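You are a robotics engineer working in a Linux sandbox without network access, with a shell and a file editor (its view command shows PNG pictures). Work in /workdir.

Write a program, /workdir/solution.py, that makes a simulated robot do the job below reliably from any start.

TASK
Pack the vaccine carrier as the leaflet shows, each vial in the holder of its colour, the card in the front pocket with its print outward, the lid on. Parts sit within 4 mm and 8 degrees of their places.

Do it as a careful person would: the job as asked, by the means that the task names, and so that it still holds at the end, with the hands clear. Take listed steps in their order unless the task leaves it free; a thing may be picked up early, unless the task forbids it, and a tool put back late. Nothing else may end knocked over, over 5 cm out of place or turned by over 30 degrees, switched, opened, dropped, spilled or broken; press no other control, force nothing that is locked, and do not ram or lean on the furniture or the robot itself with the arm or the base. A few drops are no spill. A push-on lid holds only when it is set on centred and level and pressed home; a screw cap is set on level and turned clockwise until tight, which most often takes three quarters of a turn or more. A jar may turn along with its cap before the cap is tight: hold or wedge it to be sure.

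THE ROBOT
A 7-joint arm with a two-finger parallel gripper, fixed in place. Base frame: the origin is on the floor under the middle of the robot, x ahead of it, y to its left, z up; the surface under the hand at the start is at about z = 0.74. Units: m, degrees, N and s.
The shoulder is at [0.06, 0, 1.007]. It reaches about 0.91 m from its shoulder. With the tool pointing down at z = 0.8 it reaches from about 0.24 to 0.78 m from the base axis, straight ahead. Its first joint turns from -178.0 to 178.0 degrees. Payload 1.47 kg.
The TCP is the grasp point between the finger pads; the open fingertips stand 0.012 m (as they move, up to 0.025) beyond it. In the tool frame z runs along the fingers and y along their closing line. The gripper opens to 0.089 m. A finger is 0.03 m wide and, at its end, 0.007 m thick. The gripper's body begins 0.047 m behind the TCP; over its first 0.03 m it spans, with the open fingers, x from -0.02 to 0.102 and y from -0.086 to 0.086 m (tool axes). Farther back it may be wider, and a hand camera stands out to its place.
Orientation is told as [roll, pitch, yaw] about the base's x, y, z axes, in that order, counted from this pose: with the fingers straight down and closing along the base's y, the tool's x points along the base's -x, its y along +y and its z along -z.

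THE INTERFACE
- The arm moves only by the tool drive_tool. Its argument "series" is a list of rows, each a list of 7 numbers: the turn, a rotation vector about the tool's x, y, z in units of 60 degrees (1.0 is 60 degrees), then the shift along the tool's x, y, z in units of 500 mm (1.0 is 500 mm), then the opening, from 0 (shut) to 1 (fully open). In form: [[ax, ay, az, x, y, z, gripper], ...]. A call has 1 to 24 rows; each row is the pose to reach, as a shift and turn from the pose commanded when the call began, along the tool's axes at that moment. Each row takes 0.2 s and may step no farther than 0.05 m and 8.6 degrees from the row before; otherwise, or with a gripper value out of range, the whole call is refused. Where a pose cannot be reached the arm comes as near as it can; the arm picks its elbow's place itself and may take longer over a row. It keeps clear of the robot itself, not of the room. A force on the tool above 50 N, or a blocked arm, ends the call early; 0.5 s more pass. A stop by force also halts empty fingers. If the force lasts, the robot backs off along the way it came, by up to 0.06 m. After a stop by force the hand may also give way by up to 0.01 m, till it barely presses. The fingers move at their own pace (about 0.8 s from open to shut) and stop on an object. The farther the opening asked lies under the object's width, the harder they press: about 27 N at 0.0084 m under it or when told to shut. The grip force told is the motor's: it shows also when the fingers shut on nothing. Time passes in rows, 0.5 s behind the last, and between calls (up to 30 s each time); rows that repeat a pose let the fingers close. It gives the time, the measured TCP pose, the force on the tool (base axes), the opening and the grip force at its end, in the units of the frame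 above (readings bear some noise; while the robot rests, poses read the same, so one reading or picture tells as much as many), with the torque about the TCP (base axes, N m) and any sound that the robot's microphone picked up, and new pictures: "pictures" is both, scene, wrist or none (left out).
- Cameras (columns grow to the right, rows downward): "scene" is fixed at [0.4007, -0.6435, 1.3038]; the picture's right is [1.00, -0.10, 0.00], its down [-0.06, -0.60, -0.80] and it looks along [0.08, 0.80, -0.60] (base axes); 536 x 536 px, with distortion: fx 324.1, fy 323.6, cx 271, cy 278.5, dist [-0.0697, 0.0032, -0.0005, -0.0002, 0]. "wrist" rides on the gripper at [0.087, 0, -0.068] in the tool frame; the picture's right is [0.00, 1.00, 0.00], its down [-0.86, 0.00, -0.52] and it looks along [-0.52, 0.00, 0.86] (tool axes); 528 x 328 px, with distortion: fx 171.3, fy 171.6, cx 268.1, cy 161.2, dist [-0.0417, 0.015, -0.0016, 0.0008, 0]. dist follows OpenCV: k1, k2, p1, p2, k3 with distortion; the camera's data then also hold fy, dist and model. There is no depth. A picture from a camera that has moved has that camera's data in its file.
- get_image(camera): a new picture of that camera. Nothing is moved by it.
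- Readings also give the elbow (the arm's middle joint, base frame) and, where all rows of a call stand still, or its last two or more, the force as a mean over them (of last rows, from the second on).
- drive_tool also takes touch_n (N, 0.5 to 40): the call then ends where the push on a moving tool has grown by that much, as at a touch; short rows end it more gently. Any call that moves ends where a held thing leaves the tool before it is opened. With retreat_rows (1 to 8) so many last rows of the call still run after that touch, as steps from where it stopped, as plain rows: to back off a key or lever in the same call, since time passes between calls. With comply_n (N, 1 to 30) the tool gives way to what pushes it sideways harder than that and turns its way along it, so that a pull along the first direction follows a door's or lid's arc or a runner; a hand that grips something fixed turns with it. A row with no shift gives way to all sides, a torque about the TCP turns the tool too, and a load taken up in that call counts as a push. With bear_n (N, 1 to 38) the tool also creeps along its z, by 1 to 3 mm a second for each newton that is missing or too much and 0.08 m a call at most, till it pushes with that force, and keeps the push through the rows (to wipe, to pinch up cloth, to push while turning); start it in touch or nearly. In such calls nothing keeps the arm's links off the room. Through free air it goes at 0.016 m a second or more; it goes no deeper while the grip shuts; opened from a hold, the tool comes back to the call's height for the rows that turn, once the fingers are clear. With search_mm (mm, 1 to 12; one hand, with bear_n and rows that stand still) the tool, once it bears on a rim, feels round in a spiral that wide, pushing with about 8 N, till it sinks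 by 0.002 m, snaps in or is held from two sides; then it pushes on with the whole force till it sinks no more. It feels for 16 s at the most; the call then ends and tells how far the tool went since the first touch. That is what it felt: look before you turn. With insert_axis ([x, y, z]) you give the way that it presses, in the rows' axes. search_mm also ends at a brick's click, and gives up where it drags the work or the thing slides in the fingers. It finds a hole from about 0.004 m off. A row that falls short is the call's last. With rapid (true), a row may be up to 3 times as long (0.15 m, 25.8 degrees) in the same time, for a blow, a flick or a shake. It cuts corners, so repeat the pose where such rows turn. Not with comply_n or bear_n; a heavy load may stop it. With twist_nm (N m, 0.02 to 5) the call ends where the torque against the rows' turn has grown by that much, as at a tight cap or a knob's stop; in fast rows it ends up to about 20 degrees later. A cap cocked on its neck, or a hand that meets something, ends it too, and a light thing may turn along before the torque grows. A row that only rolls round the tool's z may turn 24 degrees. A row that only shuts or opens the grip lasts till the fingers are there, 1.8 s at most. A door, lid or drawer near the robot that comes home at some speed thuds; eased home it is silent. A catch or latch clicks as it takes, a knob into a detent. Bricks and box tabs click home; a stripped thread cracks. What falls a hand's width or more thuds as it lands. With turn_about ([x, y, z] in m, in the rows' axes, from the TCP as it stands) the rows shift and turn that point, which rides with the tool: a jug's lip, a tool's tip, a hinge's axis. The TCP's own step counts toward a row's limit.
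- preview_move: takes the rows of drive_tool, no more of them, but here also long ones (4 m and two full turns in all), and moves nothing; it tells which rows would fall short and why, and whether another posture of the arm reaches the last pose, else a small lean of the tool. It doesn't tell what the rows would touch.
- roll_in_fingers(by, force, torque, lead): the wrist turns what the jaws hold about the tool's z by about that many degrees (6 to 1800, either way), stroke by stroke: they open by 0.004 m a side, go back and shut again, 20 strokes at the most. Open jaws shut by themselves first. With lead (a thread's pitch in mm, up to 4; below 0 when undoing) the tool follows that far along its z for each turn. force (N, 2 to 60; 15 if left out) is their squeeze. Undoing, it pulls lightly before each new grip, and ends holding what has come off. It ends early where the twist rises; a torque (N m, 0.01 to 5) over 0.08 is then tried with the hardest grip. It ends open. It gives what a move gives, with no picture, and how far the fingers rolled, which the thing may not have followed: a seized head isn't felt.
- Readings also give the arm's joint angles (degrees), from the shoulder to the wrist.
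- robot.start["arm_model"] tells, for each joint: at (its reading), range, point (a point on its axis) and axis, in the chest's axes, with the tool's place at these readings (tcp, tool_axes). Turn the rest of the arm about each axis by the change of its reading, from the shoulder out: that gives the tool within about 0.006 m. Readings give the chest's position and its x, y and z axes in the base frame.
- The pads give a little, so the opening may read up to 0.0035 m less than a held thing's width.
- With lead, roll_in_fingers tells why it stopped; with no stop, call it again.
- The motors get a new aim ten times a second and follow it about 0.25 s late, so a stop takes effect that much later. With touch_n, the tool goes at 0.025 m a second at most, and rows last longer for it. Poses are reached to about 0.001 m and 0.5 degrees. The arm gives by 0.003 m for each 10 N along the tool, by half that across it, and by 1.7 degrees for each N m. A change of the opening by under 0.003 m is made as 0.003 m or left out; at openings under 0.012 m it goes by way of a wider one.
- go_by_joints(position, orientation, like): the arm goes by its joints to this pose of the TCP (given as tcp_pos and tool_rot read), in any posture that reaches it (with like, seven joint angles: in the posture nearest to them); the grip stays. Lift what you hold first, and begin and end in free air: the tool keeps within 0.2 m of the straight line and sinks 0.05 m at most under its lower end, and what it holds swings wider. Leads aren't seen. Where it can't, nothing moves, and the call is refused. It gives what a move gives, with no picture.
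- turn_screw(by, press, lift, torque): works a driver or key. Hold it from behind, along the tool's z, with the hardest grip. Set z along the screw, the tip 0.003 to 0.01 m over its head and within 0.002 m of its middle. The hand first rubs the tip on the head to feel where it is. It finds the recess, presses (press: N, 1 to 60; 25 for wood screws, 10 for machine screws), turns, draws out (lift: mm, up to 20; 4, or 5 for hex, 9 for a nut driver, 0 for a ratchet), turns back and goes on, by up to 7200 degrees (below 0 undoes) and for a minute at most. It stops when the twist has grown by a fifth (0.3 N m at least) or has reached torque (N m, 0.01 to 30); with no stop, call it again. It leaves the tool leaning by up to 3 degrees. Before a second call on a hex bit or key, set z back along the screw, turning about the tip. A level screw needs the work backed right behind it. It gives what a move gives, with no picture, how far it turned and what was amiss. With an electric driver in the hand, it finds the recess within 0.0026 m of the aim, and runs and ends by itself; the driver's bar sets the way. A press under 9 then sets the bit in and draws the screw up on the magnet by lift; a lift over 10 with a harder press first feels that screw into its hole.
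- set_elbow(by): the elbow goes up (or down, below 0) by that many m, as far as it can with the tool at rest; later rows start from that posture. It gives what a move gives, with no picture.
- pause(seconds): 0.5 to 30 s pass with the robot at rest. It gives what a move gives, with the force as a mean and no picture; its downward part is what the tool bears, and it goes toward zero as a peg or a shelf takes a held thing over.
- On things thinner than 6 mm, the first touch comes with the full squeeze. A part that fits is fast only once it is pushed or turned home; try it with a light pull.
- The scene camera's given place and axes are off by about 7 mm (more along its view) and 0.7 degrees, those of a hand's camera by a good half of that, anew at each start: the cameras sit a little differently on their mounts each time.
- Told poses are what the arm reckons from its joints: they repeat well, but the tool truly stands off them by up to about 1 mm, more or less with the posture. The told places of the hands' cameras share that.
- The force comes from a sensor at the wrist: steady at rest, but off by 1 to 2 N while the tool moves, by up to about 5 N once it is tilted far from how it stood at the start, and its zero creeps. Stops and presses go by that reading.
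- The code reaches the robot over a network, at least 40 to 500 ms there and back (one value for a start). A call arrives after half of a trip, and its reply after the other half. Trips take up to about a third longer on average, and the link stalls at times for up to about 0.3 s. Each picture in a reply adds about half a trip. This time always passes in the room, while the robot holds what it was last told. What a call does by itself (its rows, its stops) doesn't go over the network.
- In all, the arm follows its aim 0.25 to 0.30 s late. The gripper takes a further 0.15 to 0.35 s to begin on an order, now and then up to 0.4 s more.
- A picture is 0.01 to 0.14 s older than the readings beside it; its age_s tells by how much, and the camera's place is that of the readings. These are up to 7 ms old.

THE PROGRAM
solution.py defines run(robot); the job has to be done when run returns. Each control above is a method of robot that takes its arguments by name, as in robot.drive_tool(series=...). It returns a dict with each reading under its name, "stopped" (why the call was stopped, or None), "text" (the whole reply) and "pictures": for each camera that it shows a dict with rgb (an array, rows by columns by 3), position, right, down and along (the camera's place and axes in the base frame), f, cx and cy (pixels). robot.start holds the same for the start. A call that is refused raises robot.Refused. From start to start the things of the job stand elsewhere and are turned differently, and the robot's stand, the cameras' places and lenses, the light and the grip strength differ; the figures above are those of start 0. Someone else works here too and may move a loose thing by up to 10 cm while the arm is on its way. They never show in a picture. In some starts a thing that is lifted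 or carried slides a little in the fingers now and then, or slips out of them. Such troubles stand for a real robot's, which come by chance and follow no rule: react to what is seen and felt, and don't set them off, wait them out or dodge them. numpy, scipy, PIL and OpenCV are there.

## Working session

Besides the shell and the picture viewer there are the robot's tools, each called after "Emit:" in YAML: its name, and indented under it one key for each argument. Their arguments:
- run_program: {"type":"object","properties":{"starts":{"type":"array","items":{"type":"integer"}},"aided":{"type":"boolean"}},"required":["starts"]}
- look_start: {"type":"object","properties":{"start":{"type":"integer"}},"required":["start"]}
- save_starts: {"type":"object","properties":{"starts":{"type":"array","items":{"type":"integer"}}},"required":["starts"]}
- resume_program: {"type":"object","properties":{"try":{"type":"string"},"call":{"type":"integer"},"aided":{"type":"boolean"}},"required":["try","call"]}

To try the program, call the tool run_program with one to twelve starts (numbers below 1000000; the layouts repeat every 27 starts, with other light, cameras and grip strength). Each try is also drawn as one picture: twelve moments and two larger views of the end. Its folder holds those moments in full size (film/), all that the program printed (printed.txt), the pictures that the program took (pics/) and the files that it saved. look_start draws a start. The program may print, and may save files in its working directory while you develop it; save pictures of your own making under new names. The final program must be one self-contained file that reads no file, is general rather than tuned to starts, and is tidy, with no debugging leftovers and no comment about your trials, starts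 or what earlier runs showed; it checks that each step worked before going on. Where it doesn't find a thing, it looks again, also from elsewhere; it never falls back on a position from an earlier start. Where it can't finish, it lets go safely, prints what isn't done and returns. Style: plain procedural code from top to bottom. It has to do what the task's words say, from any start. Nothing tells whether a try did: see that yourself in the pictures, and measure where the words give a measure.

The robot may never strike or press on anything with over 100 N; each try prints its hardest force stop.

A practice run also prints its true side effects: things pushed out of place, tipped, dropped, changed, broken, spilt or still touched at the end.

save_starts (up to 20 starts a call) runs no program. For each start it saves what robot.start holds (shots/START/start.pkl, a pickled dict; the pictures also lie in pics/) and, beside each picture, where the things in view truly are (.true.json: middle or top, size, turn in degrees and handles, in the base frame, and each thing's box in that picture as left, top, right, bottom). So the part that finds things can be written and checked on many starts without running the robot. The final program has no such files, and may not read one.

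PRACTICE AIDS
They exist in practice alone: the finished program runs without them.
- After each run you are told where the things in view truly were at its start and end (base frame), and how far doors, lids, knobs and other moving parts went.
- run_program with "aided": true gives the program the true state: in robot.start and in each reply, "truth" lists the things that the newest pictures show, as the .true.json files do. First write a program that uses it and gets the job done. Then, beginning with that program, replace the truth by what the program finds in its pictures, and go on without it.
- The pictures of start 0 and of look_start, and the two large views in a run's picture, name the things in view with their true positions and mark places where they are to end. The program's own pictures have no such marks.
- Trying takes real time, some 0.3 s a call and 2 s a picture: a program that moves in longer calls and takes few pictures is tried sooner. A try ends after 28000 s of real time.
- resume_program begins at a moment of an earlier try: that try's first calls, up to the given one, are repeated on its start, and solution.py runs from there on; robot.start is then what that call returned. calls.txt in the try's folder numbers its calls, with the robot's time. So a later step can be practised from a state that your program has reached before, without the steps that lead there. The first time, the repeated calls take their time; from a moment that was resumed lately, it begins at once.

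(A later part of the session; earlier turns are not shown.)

```bash
cd /workdir && ls src && wc -l src/* && cat build.sh && cat t38.py && cat mc.py | head -80
```

```text
a_models.py
b_vision.py
c_motion.py
d_find.py
e_plan.py
f_handle.py
z_run.py
  307 src/a_models.py
  225 src/b_vision.py
  177 src/c_motion.py
  144 src/d_find.py
  115 src/e_plan.py
  247 src/f_handle.py
  168 src/z_run.py
 1383 total
#!/bin/bash
# ./build.sh clean -> final; ./build.sh -> with logging; ./build.sh exp.py -> with logging and an experiment
cd /workdir
cat src/[a-z]_*.py > solution.py
if [ "$1" != clean ]; then cat tail.py $1 >> solution.py; fi
python3 -c "import ast;ast.parse(open('/workdir/solution.py').read())" && wc -l solution.py
from mc import *
out=[]
for lay,S in sorted(A.items()):
    e=[]
    for n in range(18):
        kind,place=steps[n];STATE.update(copy.deepcopy(S[n]))
        place=dict(place,base=next(t for t in STATE['things'] if t['kind']==place['base']))
        t=sorted(loose(kind),key=lambda t:t['pose'][0 if kind=='pack' else 1,3])[0];c=choose(t,place);e.append(round(c['effort']) if c else 999)
    out.append(e+[c and c['roll']])
print(np.max(out,0),[o[-1] for o in out])
# python3 mc.py N steps... : random moves of the part that is next, and whether a grasp is found
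from dev import *
import copy,collections
A=pickle.load(open('states.pkl','rb'));rng=np.random.default_rng(1);steps=leaflet_steps()
def corners(t):
    b=MODELS[t['kind']]['boxes'][0];return apply(t['pose'],[b[0]+b[1]*[a,c,0] for a,c in((1,1),(1,-1),(-1,-1),(-1,1))])
def area(S0,kind):
    T=S0['things'];by=lambda k:[t for t in T if k in t['kind']]
    if kind=='lid': return np.eye(4),np.array([by('holder')[0]['pose'][0,3]+.045,-1]),np.array([by('carrier')[0]['pose'][0,3]+.25,by('lid')[0]['pose'][1,3]+.23])
    if 'vial' in kind or 'holder' in kind: F=by('holder')[0]['pose'];G=by('vial')+by('holder');m=np.array([.008,.008])
    else: F=by('cover')[0]['pose'];G=by('pack')+by('cover');m=np.array([.008,.003])
    P=apply(inv(F),np.vstack([corners(t) for t in G]))[:,:2];return F,P.min(0)-m,P.max(0)+m
def cases(N,ns):
  for n in ns:
    for lay,S in sorted(A.items()):
        kind,place=steps[n];STATE.update(copy.deepcopy(S[n]));F,lo,hi=area(S[0],kind)
        place=dict(place,base=next(t for t in STATE['things'] if t['kind']==place['base']))
        t=sorted(loose(kind),key=lambda t:t['pose'][0 if kind=='pack' else 1,3])[0];p0=t['pose'];k=0
        for _ in range(60*N):
            a,d=rng.uniform(0,6.283),rng.uniform(.03,.1);t['pose']=frame(d*np.cos(a),d*np.sin(a))@p0
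            P=apply(inv(F),corners(t))[:,:2]
            if (P<lo).any() or (P>hi).any() or gap(boxes_of([t]),boxes_of(others(t)))<.008: continue
            yield n,lay,t,place,p0
            k+=1
            if k==N: break
if __name__=='__main__':
    R=collections.defaultdict(list)
    for n,lay,t,place,p0 in cases(int(sys.argv[1]),map(int,sys.argv[2:])):
        t0=time.time();c=choose(t,place);R[n].append((c and c['effort'],lay,np.round((t['pose']-p0)[:2,3]*1000).astype(int).tolist(),time.time()-t0))
    for n,v in R.items():
        bad=[x for x in v if not x[0]];print(n,steps[n][0],len(v),'none',len(bad),'cpu %.1f'%max(x[3] for x in v),'efforts',np.percentile([x[0] for x in v if x[0]] or [0],[50,90,100]).round(1),[x[1:3] for x in bad[::1+len(bad)//6]])
```

```bash
cd /workdir && ./build.sh clean && diff solution.py sol_056_clean.py
```

```text
1383 solution.py
220c220
<     return model([block(0.011, 0.011, 0, 0.033), block(0.0085, 0.0085, 0.033, 0.047)], edges, marks, 0)
---
>     return model([block(0.011, 0.011, 0, 0.036), block(0.0085, 0.0085, 0.036, 0.047)], edges, marks, 0)
882,884c882
<         # The grip holds best with the fingertips down at the shoulder, which takes more room between the vials.
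<         return [grasp(0.017, (0, 0, z), h, p, cost=cost)
<                 for h in range(30, 331, 30) for p in PITCHES for z, cost in ((0.035 + dip(p) / 2, 0), (0.039, 8))]
---
>         return [grasp(0.017, (0, 0, 0.039), h, p) for h in range(30, 331, 30) for p in PITCHES]
```

```bash
cd /workdir && cat src/e_plan.py src/f_handle.py
```

```text
# ---------------------------------------------------------------- choosing a grasp

IMPOSSIBLE = 100
PITCHES = (0, 5, 10, 15, 20, 25)
# How far each sort of part has to go straight up when it is picked.
LEADS = {'holder': 0.06, 'vial': 0.06, 'fallen vial': 0.04, 'thermometer': 0.06, 'pack': 0.12, 'cover': 0.04,
         'card': 0.05, 'lid': 0.03}


def grasp(width, point, heading, pitch, roll=0, cost=0.0):
    """A way to hold a thing: the tool's pose in its frame, with the fingertips' middle at the point."""
    tool = frame(*point, heading, 0, roll) @ frame(pitch=pitch) @ DOWN @ frame(z=-tip_length(width))
    return {'tool': tool, 'width': width, 'roll': roll, 'cost': cost + abs(pitch - 8) / 15 + abs(roll) / 3}


def dip(pitch):
    """How far the lower corner of a pitched fingertip lies under its middle."""
    return 0.0155 * np.sin(np.radians(abs(pitch)))


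def grasps_for(name):
    """The ways to hold a sort of part, over headings h, pitches p and rolls r."""
    if name == 'holder':
        # Where no finger fits beside a holder, its other wall is pinched, with a finger's corner in a cell.
        return ([grasp(0.034, (0, 0, 0.0135 + dip(p)), h, p) for h in (90, 270) for p in (*PITCHES, 30, 35)]
                + [grasp(0.0047, apply(frame(yaw=h), (cell - 0.009, side, 0.0275)), h, 35, cost=10 + 100 * abs(cell))
                   for h in (90, 270) for cell in CELLS for side in (-0.0146, 0.0146)])
    if name == 'vial':
        # The grip holds best with the fingertips down at the shoulder, which takes more room between the vials.
        return [grasp(0.017, (0, 0, z), h, p, cost=cost)
                for h in range(30, 331, 30) for p in PITCHES for z, cost in ((0.035 + dip(p) / 2, 0), (0.039, 8))]
    if name == 'fallen vial':
        # One grasp stays above the tray's rim; a deep one, slanted toward the cap, can turn the vial upright.
        return ([grasp(0.022, (-0.006, 0, 0.0105 + dip(p)), h, p, r)
                 for h in (0, 180) for p in (*PITCHES, 35) for r in range(-16, 17, 8)]
                + [grasp(0.022, (-0.007, 0, 0.003 + dip(55)), 0, 55, cost=30)])
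    if name == 'thermometer':
        return [grasp(0.018 if h % 180 else 0.050, apply(frame(yaw=h), (x, 0, 0.05 - depth)), h, p,
                      cost=(0.016 - depth + abs(x)) * 200)
                for h in (0, 90, 180, 270) for p in (-20, -10, *PITCHES, 35)
                for depth in (0.011, 0.016) for x in (-0.012, 0, 0.012)]
    if name == 'pack':
        return [grasp(0.022, apply(frame(yaw=h), (x, 0, max(0.095, 0.0905 + dip(p)))), h, p,
                      cost=abs(x) * 200 + 6 * bool(h % 180))
                for h in (-15, 0, 15, 165, 180, 195) for p in (-10, -5, *PITCHES, 30) for x in np.linspace(-0.006, 0.006, 5)]
    if name == 'cover':
        return [grasp(0.018 if h % 180 else 0.060, (0, 0, 0.016 + dip(p)), h, p, cost=0 if h % 180 else 8)
                for h in (0, 90, 180, 270) for p in (-10, *PITCHES)]
    if name == 'card':
        return [grasp(0.002, (0, 0, 0.098 + dip(p)), h, p, cost=p / 8) for h in (90, 270) for p in (0, 5, 10, 15)]
    # A far lid is reached with the hand rolled about the handle's bar.
    return [grasp(0.017, apply(frame(0, 0, BAR, h, 0, r), [0, 0, abs(r) / 6000 - 0.012]), h, p, r)
            for h in (90, 270) for p in (*PITCHES, 30, 35) for r in range(-30, 31, 5)]


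def approach_opening(choice):
    return max(choice['width'] + 0.014, 0.02)


def release_opening(choice):
    return max(choice['width'] + 0.006 + abs(choice['roll']) / 4000, 0.013)


def effort(tool, opening, lift, obstacles):
    """How awkward a tool pose is: tight, stretched or twisted. lift is how far it must rise straight."""
    reach = max(stretch(tool), stretch(raised(tool, lift)))
    if tilt_of(tool @ DOWN) > 60 or reach > REACH or stretch(tool) < FOLDED:
        return IMPOSSIBLE
    twist, room = abs(coordinates(tool)[3] - outward(tool[:3, 3])), gap(arm_boxes(tool, opening), obstacles)
    return IMPOSSIBLE * (room < 0 or twist > 140) + 1000 * max(0, 0.005 - room) + 100 * max(0, reach - 0.615) + (twist / 100) ** 2


def placing_effort(choice, place, seat, obstacles):
    """The way into a place runs straight down from above the rim; where that is out of reach, at a slant as far as its guides."""
    pose = place['base']['pose'] @ seat
    tool, floor = raised(pose @ choice['tool'], place['drop']), pose[2, 3] - STATE['table']
    guides = min([height for _, height in place['detour']], default=place['entry'] + 0.014)
    return min(effort(tool, release_opening(choice), RIM + 0.012 - floor, obstacles),
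               effort(tool, release_opening(choice), guides - floor, obstacles) + 8)


def choose(thing, place):
    """The grasp, and the way to sit in its place, that suit both the picking and the placing best."""
    obstacles = np.concatenate([boxes_of(others(thing)), block(2, 2, 0, STATE['table'] + TRAY)])
    best, least, lead = None, IMPOSSIBLE, LEADS[family(thing)]
    options = [(choice['cost'] + effort(thing['pose'] @ choice['tool'], approach_opening(choice), lead, obstacles), choice)
               for choice in grasps_for(family(thing))]
    for picking, choice in sorted(options, key=lambda option: option[0]):
        for seat, cost in place['seats']:
            if picking + cost < least:
                total = picking + cost + placing_effort(choice, place, seat, obstacles)
                if total < least:
                    best, least = dict(choice, seat=seat, effort=total), total
    return best


def place_in(base, x, y, z, yaws, entry, leans=(0,), drop=0.0, detour=()):
    """A place in the frame of a thing of the base kind. entry is the height at which its guides begin, and detour lists the
    shifts along x and heights that lead there. A part may be let go leaning, or as much as drop above its seat."""
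    pivot = frame(z=0.005)
    seats = [(frame(x, y, z) @ pivot @ frame(pitch=lean) @ inv(pivot) @ frame(yaw=yaw), abs(lean) * 0.4)
             for yaw in yaws for lean in leans]
    return {'base': base, 'pose': frame(x, y, z, yaws[0]), 'seats': seats, 'entry': entry, 'drop': drop, 'detour': detour}


def has_room(thing, pose):
    return gap(moved(MODELS[thing['kind']]['boxes'], pose), boxes_of(others(thing))) > 0.005


def place_on_table(thing, poses):
    """A place whose seats are those of the poses, each given with its cost, where the thing has room."""
    place = place_in({'pose': np.eye(4)}, 0, 0, 0, (0,), height_of(thing))
    return dict(place, seats=[(pose, cost) for pose, cost in poses if has_room(thing, pose)])


# ---------------------------------------------------------------- picking

FOAM_SQUEEZE = 0.86


def refit(thing, views, shift=0.004, height=0.002):
    """Updates a standing thing's pose from the pictures. Tells whether it is still seen there."""
    result = measure(thing, views, shift, height)
    if merit(result) > 0.45:
        thing['pose'] = result['pose']
    return merit(result) > 0.45


def lose(thing, why):
    forget(thing)
    raise RuntimeError(f"the {thing['kind']} {why}")


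def sidestep(thing, distance):
    """The shift that lets the camera see a card's face rather than its edge."""
    return -distance * thing['pose'][:3, 0] * (thing['kind'] == 'card')


def fit_held(thing, view):
    """Fits a held thing to a picture. It may have slid down between the pads; the lid may also turn square to them."""
    kind, pose = thing['kind'], thing['pose']
    poses, squash, freedom = [pose], np.eye(4), (0.001, 0.0005, 0.004, 0.7, 3, 1.5)
    if kind == 'cover':
        kind, freedom = 'held cover', (0.001, 0.0005, 0.004, 0.5, 0.5, 1)
        squash -= (1 - STATE['reply']['width'] / thing['grip']['width']) * np.diag(thing['grip']['tool'][:, 1] ** 2)
    if kind == 'lid':
        closing = STATE['tool'][:3, 1] @ pose[:3, :3]
        square = -np.degrees(np.arctan(closing[2] / closing[0]))
        poses += [pose @ frame(z=BAR, pitch=share * square) @ frame(z=-BAR) for share in (0.25, 0.5, 0.75, 1)]
        freedom = (0.003, 0.002, 0.004, 4, 5, 1.5)
    poses = [raised(pose, -slide) @ squash for slide in (0, 0.005, 0.01) for pose in poses]
    result = best_fit(kind, poses, [view], boxes_of(others(thing)), freedom, view['tool'] @ frame(z=0.015))
    return dict(result, pose=result['pose'] @ inv(squash))


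def twist_of(thing, view):
    """How far a held pack has turned on its round cap: its print, shading and edges all run along its length."""
    eye = camera_of(view)[:3, 3]
    ahead, _, above = apply(inv(thing['pose']), eye)
    slant = max(0, abs(ahead) - 0.015) / (above - 0.045)
    face = np.linspace((0.015, 0, 0.045), (0.015, 0, 0.086), int(68 * slant), endpoint=False)
    section = np.vstack([face, np.linspace((0.015, 0, 0.086), (-0.022, 0, 0.086), 62)]) * [np.sign(ahead), 1, 1]
    surface = section[:, None] + np.linspace((0, -0.057, 0), (0, 0.057, 0), 56)
    off_cap = (abs(surface[..., 1]) > 0.02) | (surface[..., 2] < 0.08)

    def streaks(twist):
        points = apply(thing['pose'] @ frame(yaw=twist), surface)
        shown = off_cap & ~hidden(eye, points.reshape(-1, 3), view['hand'], 0.003).reshape(off_cap.shape)
        shade = sample(view['rgb'], project(view, points)[0], cv2.INTER_CUBIC) @ RED
        return norm((np.clip(shade[2:] - shade[:-2], -4, 4) * shown[2:] * shown[:-2]).mean(1))

    return max(np.arange(-15, 15.1, 0.5), key=streaks)


def measure_hold(thing, view):
    """Notes how a held thing has slid or turned in the fingers. Tells whether it has, by enough to look again."""
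    if thing['kind'] == 'pack':
        pose, least = thing['pose'] @ frame(yaw=twist_of(thing, view)), 0
    else:
        result = fit_held(thing, view)
        clear = result['edges'] > 0.45 if thing['kind'] == 'thermometer' else merit(result) > 0.7
        pose, least = result['pose'] if clear else thing['pose'], 0.002
    points = MODELS[thing['kind']]['edges'][:, POINT]
    change = abs(apply(pose, points) - apply(thing['pose'], points)).max()
    if change > least:
        thing['pose'], thing['hold'] = pose, inv(view['tool']) @ pose
    return change > 0.002


def shut_on(grip):
    """Grips hard. Tells whether the fingers have stopped at the thing's width."""
    width = set_opening(grip['width'] - 0.012)
    return -0.006 < width - grip['width'] < 0.003 + abs(grip['roll']) / 3000


def shut_on_foam(grip):
    """Grips lightly. The fingers may bounce on foam at first; tells whether they have come to rest on it."""
    tool, calm = STATE['tool'], 0
    set_opening(FOAM_SQUEEZE * grip['width'])
    for _ in range(10):
        before = STATE['reply']['width']
        drive([tool] * 8)
        width = STATE['reply']['width']
        calm = 0 if STATE['reply']['stopped'] or abs(width - before) > 0.0006 else calm + 1
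        if calm == 2:
            return width / grip['width'] > FOAM_SQUEEZE - 0.035 and feels_foam()
    return False


def pick(thing):
    """Looks at the thing from afar and from close by, grips it and lifts it clear."""
    grip = thing['grip']
    views = [watch(top_of(thing) + sidestep(thing, 0.10), 0.22, *coordinates(thing['pose'] @ grip['tool'])[3:])]
    review(views[0], top_of(thing))
    if not refit(thing, views):
        lose(thing, 'is not where it was')
    set_opening(approach_opening(grip))
    travel(frame(*sidestep(thing, 0.05)) @ backed(thing['pose'] @ grip['tool'], 0.035))
    views.append(look())
    least = 0.55 if thing['kind'] == 'cover' else 0.42  # The grey cover has only its faint edges to show.
    if merit(measure(thing, views[1:])) < least or not refit(thing, views):
        lose(thing, 'is not where it was')
    glide(backed(thing['pose'] @ grip['tool'], 0.024))
    if glide(thing['pose'] @ grip['tool'], 0.003, touch_n=4):
        lose(thing, 'cannot be reached: the fingers met something')
    if not (shut_on_foam(grip) if thing['kind'] == 'cover' else shut_on(grip)):
        set_opening(approach_opening(grip))
        lose(thing, 'is not between the fingers as it should be')
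    hold = inv(STATE['tool']) @ thing['pose']
    pinch = apply(hold @ grip['tool'], [0, 0, tip_length(grip['width'])])
    thing.update(hold=frame(y=-pinch[1]) @ hold, origin=thing['pose'])
    STATE['held'] = thing
    go_up(0.015)


# ---------------------------------------------------------------- placing

SHIFTS = ((0, 0), (-0.0008, 0), (0.0008, 0), (0, 0.0015), (0, -0.0015), (-0.0016, 0), (0.0016, 0))
# How a part may lie when it has missed its seat, as shifts and turns about its middle.
MISSES = ((0, 0, 0), (0, 0, 0.009), (0.007, 0, 0, 0, -4), (-0.007, 0, 0, 0, 4), (0, 0.007, 0, 0, 0, 4), (0, -0.007, 0, 0, 0, -4))


def over(thing, place, height, shift=(0, 0)):
    """The tool pose that holds the thing over its seat, its underside at this height above the table."""
    seat = place['base']['pose'] @ frame(*shift) @ thing['grip']['seat']
    return raised(seat, STATE['table'] + height - seat[2, 3]) @ inv(thing['hold'])


def line_up(thing, place):
    """Brings the held thing to just above its place, measuring the carrier and the hold on the way."""
    for height in (0.014 + 0.003 * abs(thing['grip']['roll']), 0.014, 0.014, 0.014):
        travel(over(thing, place, RIM + height))
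        view = look()
        slid = family(thing) not in ('vial', 'card') and measure_hold(thing, view)
        if track_carrier(view) and not slid and height == 0.014:
            break
    glide(over(thing, place, RIM + 0.014), 0.02)
    if place['entry'] < RIM and glide(over(thing, place, place['entry'] + 0.014), 0.005, touch_n=5):
        raise RuntimeError(f"the {thing['kind']} met something on the way to its place")
    if family(thing) == 'vial':
        refit(place['base'], [look()], 0.001, 0.0003)


def lower(thing, place, shift):
    """Lowers the held thing by touch. Tells whether it came down to its seat."""
    floor = (place['base']['pose'] @ thing['grip']['seat'])[2, 3] - STATE['table'] + place['drop']
    way = [(shift[0] + aside, height, 0.002) for aside, height in place['detour']]
    way += [(shift[0], floor + 0.008, 0.003), (shift[0], floor - (0 if place['drop'] else 0.005), 0.001)]
    glide(over(thing, place, place['entry'] + 0.014, (way[0][0], shift[1])), 0.01)
    for x, height, pace in way:
        if glide(over(thing, place, height, (x, shift[1])), pace, touch_n=3.5):
            break
    return thing['pose'][2, 3] - STATE['table'] - floor < np.clip(place['entry'] - floor - 0.003, 0.005, 0.016)


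def let_go(thing, pose):
    STATE['held'] = None
    thing['pose'] = pose
    set_opening(release_opening(thing['grip']))
    glide(backed(STATE['tool'], 0.025), 0.01)
    go_up()


def put(thing, place):
    """Sets the held thing in its place; where it catches on an edge, it is tried a little to the side."""
    for shift in SHIFTS:
        line_up(thing, place)
        if lower(thing, place, shift):
            return let_go(thing, place['base']['pose'] @ place['pose'])
        glide(raised(STATE['tool'], 0.012), 0.01)
    raise RuntimeError(f"the {thing['kind']} does not go into its place")


def put_back(thing):
    """Sets the held thing down, by touch, where it was taken from."""
    for x, y in SHIFTS:
        tool = thing['origin'] @ frame(x / 2, y / 2) @ inv(thing['hold'])
        travel(overhead(tool))
        if not glide(raised(tool, 0.01), 0.004, touch_n=4):
            glide(raised(tool, -0.008), 0.001, touch_n=3)
        if STATE['tool'][2, 3] < tool[2, 3] + 0.01:
            break
    let_go(thing, thing['origin'])


def seated(thing, place):
    """Tells whether the pictures show the thing in its place. A thing seen beside it keeps the pose that it is seen in."""
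    kind, views = thing['kind'], []
    for turn in None, -80, 80:
        thing['pose'] = place['base']['pose'] @ place['pose']
        if turn or kind == 'card':
            point = top_of(thing) + sidestep(thing, 0.12)
            views.append(watch(point, 0.17, outward(point) + (turn or 100), 10))
        else:
            views.append(look())
        if not track_carrier(views[-1]):
            views = [look()]
        wanted = place['base']['pose'] @ place['pose']
        middle = wanted @ frame(z=height_of(thing) / 2)
        poses = [middle @ frame(*miss) @ inv(middle) @ wanted for miss in MISSES]
        freedom = (0.003, 0.003, 0.002, 1.5, 1.5, 2 if MODELS[kind]['period'] else 0)
        result = best_fit(kind, poses, views, boxes_of(others(thing)), freedom, middle)
        error = inv(middle) @ result['pose'] @ inv(wanted) @ middle
        clear = merit(result) > (0.75 if kind == 'cover' and turn is None else 0.5)
        if clear and abs(error[:3, 3]).max() < 0.004 and max(tilt_of(error), abs(yaw_of(error))) < 7:
            thing['pose'] = wanted
            if family(thing) == 'holder':
                refit(thing, views, 0.002, 0.0003)
            return True
    thing['pose'] = result['pose']
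    if merit(result) < 0.45:
        forget(thing)
    return False


def touch(tool):
    """Brings the shut fingers down on what lies at their tips in this tool pose."""
    set_opening(0)
    travel(raised(tool, 0.012))
    if not glide(raised(tool, -0.008), 0.001, touch_n=3):
        raise RuntimeError('the lid is not under the fingers')


def pull_back(lid, spot):
    """Slides a lid that is out of reach to a spot, with the shut fingers bearing on its top."""
    forget(lid)
    way = (spot - lid['pose'])[:3, 3] * [1, 1, 0]
    point = apply(lid['pose'], [0, 0, 0.030]) + 0.105 * unit(way)
    tools = [grasp(0, point + [0, 0, dip(pitch)], outward(point), pitch)['tool'] for pitch in range(0, 46, 5)]
    touch(min(tools, key=lambda tool: effort(tool, 0, 0.02, boxes_of(others(lid)))))
    glide(raised(STATE['tool'], -0.002))
    glide(frame(*way) @ STATE['tool'], 0.005)
    go_up()


def press(lid):
    """Pushes the lid home with the shut fingers on the middle of its handle."""
    touch(lid['pose'] @ grasp(0, (0, 0, height_of(lid)), 270, 0)['tool'])
    drive([STATE['tool']] * 15, bear_n=36, comply_n=3)
    drive([raised(STATE['tool'], 0.005 * row) for row in range(1, 11)])
```

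```bash
cd /workdir && cat src/z_run.py; cat stats.py; time python3 t38.py
```

```text
# ---------------------------------------------------------------- the job

ATTEMPTS = 7
PACK_SLOTS = ((-0.0855, 0, 0), (0, -0.0855, 90), (0, 0.0855, 90), (0.0855, 0, 0))


def leaflet_steps():
    """What goes where, in the leaflet's order.

    The foam cover narrows in the grip and is let go a little above its posts, so that it has spread when it meets them.
    The lid comes down a little to the back, clear of the card."""
    steps = [(colour + ' holder', place_in('carrier', BAYS[colour], 0, PLATFORM, (0, 180), RAILS, range(-6, 7)))
             for colour in ('orange', 'green')]
    steps += [(colour + ' vial', place_in(colour + ' holder', 0, y, 0.004, range(0, 360, 30), PLATFORM + 0.028))
              for colour in ('orange', 'green') for y in CELLS]
    steps += [('thermometer', place_in('carrier', 0, 0, PLATFORM, (0, 180), RAILS))]
    steps += [('pack', place_in('carrier', x, y, 0.020, (yaw, yaw + 180), RIM, detour=((0, CORNERS + 0.004),)))
              for x, y, yaw in PACK_SLOTS]
    return steps + [
        ('cover', place_in('carrier', 0, 0, POSTS, (0, 180), CORNERS, drop=0.015)),
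        ('card', place_in('carrier', -0.1285, 0, 0.053, (0,), RIM, leans=(-1,), drop=0.002)),
        ('lid', place_in('carrier', 0, 0, RIM - 0.009, (0, 180), RIM, detour=((0.004, RIM + 0.0035), (0.0005, RIM + 0.0035))))]


def loose(kind):
    return [thing for thing in STATE['things'] if thing['kind'] == kind and not thing['packed']]


def first_places(name):
    return [thing['pose'] for thing in STATE['first seen'] if family(thing) == name]


def on_carrier(thing):
    return thing['pose'][2, 3] > STATE['table'] + POSTS


def fallen_in(kind, place):
    """The part, if it was lost right above its place and is now seen in it."""
    wanted = place['base']['pose'] @ place['pose']
    if missing(kind) and any(norm(point[:2] - wanted[:2, 3]) < 0.01 for point in STATE['last places']):
        thing = {'kind': kind, 'pose': wanted, 'packed': False}
        STATE['things'].append(thing)
        if seated(thing, place):
            return thing
    return None


def move_to(thing, poses):
    """Takes a part to the best of some poses on the table, each given with its cost. Tells whether the hand could."""
    thing['grip'] = choose(thing, place_on_table(thing, poses))
    if thing['grip']:
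        pick(thing)
        thing['origin'] = thing['grip']['seat']
        put_back(thing)
    return bool(thing['grip'])


def set_aside(thing):
    """Sets a part down on the nearest free spot where one of its sort stood at first, so that it can be gripped anew."""
    for spot in sorted(first_places(family(thing)), key=lambda pose: norm(pose[:2, 3])):
        if has_room(thing, spot) and norm((spot - thing['pose'])[:2, 3]) > 0.02:
            if move_to(thing, [(spot, 0), (spot @ frame(yaw=180), 0)]):
                break
            if thing['kind'] == 'lid' and not on_carrier(thing):
                pull_back(thing, spot)
                break


def stand_up(kind):
    """Looks for a fallen vial, lays it in the middle of its emptied tray, and from there stands it on its foot."""
    middle = np.mean([np.mean(first_places(name), axis=0)[:3, 3] for name in ('holder', 'vial')], axis=0)
    points = middle + np.outer((0, 0.08, -0.08), first_places('holder')[0][:3, 1])
    poses = [frame(*point, yaw) for point in points for yaw in range(0, 360, 30)]
    upright = [(pose @ frame(0.011, 0, 0.0235, pitch=-90), 0) for pose in poses]
    for point in points:
        for vial in search('fallen ' + kind, views_from(AROUND, point, 0.22), point, 0.2, STATE['things']):
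            plans = [(pose, choose(dict(vial, pose=pose), place_on_table(vial, upright))) for pose in poses]
            if move_to(vial, [(pose, plan['effort'] / 2) for pose, plan in plans if plan]):
                move_to(vial, upright)
            lose(vial, 'has to be found anew')


def next_part(kind, place):
    """The nearest loose part of the kind that the hand can take to the place.

    A lid that lies askew on the carrier hides it, and goes back on the table first."""
    if STATE['last places'] or not loose(kind):
        survey()
    parts = sorted(loose(kind), key=lambda thing: thing['pose'][0 if kind == 'pack' else 1, 3])
    if not parts:
        if 'vial' in kind and first_places('vial') and first_places('holder') and not loose('green vial') + loose('orange vial'):
            stand_up(kind)
        raise RuntimeError(f'no {kind} is to be seen')
    for thing in parts:
        thing['grip'] = choose(thing, place)
        if thing['grip'] and not (kind == 'lid' and on_carrier(thing)):
            return thing
    set_aside(parts[0])
    raise RuntimeError(f'the {kind} cannot go straight from where it stood to its place')


def pack(kind, place):
    """Puts one part of the kind in its place and checks that it is there."""
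    place = dict(place, base=next(thing for thing in STATE['things'] if thing['kind'] == place['base']))
    thing = fallen_in(kind, place)
    if not thing:
        thing = next_part(kind, place)
        if kind == 'lid':  # The held lid hides the carrier.
            track_carrier(watch(top_of(place['base']), 0.2, 270, 20))
        pick(thing)
        put(thing, place)
    there = seated(thing, place)
    if there and kind == 'lid':
        press(thing)
        there = seated(thing, place)
    if not there:
        raise RuntimeError(f'the {kind} is not seen in its place')
    thing['packed'] = True


def pack_next(steps):
    """Does the first of the steps and strikes it. The vials' order is free, so those that are seen standing go first."""
    vials = [step for step in steps if 'vial' in step[0]]
    if 'vial' in steps[0][0] and not STATE['last places']:
        steps[:len(vials)] = sorted(vials, key=lambda step: not loose(step[0]))
    pack(*steps[0])
    steps.pop(0)


def free_hand():
    """Gets the hand empty and clear of everything."""
    if STATE['held']:
        put_back(STATE['held'])
    if STATE['reply']['width'] > STATE['opening'] + 0.001:
        set_opening(STATE['reply']['width'] + 0.008)
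    go_up()


def persist(step, *arguments):
    """Runs a step, starting over with a free hand after each setback. Tells whether it worked."""
    for _ in range(ATTEMPTS):
        try:
            free_hand()
            step(*arguments)
            return True
        except (RuntimeError, STATE['robot'].Refused) as setback:
            print(f'Setback: {setback}.')
    return False


def begin(robot):
    STATE.update(robot=robot, things=[], held=None, mount=np.eye(4), table=0.74, opening=FULL_OPENING, headroom=0.025,
                 awkward=True, shoulder=np.add(robot.start['chest position'], robot.start['arm_model']['point'][1]))
    STATE['last places'] = []
    note(robot.start)
    STATE['camera'] = apply(inv(STATE['tool']), robot.start['pictures']['wrist']['position'])


def run(robot):
    begin(robot)
    steps = leaflet_steps()
    if persist(find_carrier) and persist(survey):
        STATE['first seen'] = [dict(thing) for thing in STATE['things']]
        while steps:
            if not persist(pack_next, steps):
                break
    persist(travel, frame(*HOME) @ DOWN)
    print('Not done: ' + ', '.join(kind for kind, _ in steps) + '.' if steps else 'The carrier is packed.')
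import re,glob,sys,collections,numpy as np
S=collections.defaultdict(list);M=collections.defaultdict(list);L=collections.defaultdict(list)
for f in [g for a in sys.argv[1:] for g in sorted(glob.glob(f'runs/{a}_*/dbg.txt'))]:
    for l in open(f):
        m=re.match(r'SEATED (.*?) (True|False) true-wanted \[(.*?)\] tilt (\d+)',l)
        if m:
            v=np.array(eval(m[3]+','+m[4]));k=m[1].split()[-1]
            if abs(v[:3]).max()<25: S[k].append(v)
        if l.startswith('SEATED') and 'False' in l: print(f,l.strip())
        m=re.match(r'  fit (\S+) (.*?) \[(.*?)\] .* e(\S+) c(\S+) n(\d+)',l)
        if m and int(m[6])>=10: M[m[1],m[2].split()[-1],m[3].count(',')+1].append(float(m[4])*(.5+.5*np.fmin(float(m[5]),1)))
        m=re.match(r'LOWERED (.*?) (True|False) \((.*?)\) depth (\S+)',l)
        if m: L[m[1].split()[-1],m[2]].append(float(m[4]))
for k,v in S.items(): v=np.array(v);print(k,len(v),'mean',v.mean(0).round(1),'maxabs',abs(v).max(0))
for k in sorted(M): v=np.sort(M[k]);print(k,len(v),v[:4].round(2),'med %.2f'%np.median(v))
for k in sorted(L): v=np.sort(L[k]);print(k,len(v),v[:2],np.median(v),v[-3:])
[ 8 11  3  5  5 13  1  2  1  4  7  2 10  4  2  3  3 11 20] [0, 0, 0, 15, 0, 0, 0, 0, 0, 5, 10, 20, 0, 0, 0, 0, 20, 0, 0, 10, 20, 0, 0, 15, 0, 0, 15]
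real	1m28.558s
user	1m27.446s
sys	0m0.107s
```

```bash
cd /workdir && ./build.sh && cat t50.py
```

```text
1461 solution.py
import re,glob,collections,numpy as np
S=collections.defaultdict(list);N=collections.Counter()
for f in sorted(glob.glob('runs/0[2-5]*/dbg.txt')):
    cur=None
    for l in open(f):
        if l.startswith('PICKED'): cur=[f[5:-8],0];k=re.match(r'PICKED (.*?) 0',l)[1].split()[-1];N[k]+=1;S[k].append(cur)
        if l.startswith('LOWERED') or 'touch_n' in l: cur=None
        m=re.match(r'  TRUTH .* diff \[(.*?)\] tilt (\d+) w (\S+)',l)
        if m and cur:
            v=eval(m[1])
            if max(map(abs,v))<25 and v[2]>cur[1]: cur[1:]=[v[2],v[0],int(m[2]),float(m[3])]
for k in S:
    L=sorted([c for c in S[k] if c[1]>2.2],key=lambda c:-c[1]);print(k,N[k],len(L),[c[1] for c in L]);print('    ',L[:6])
```

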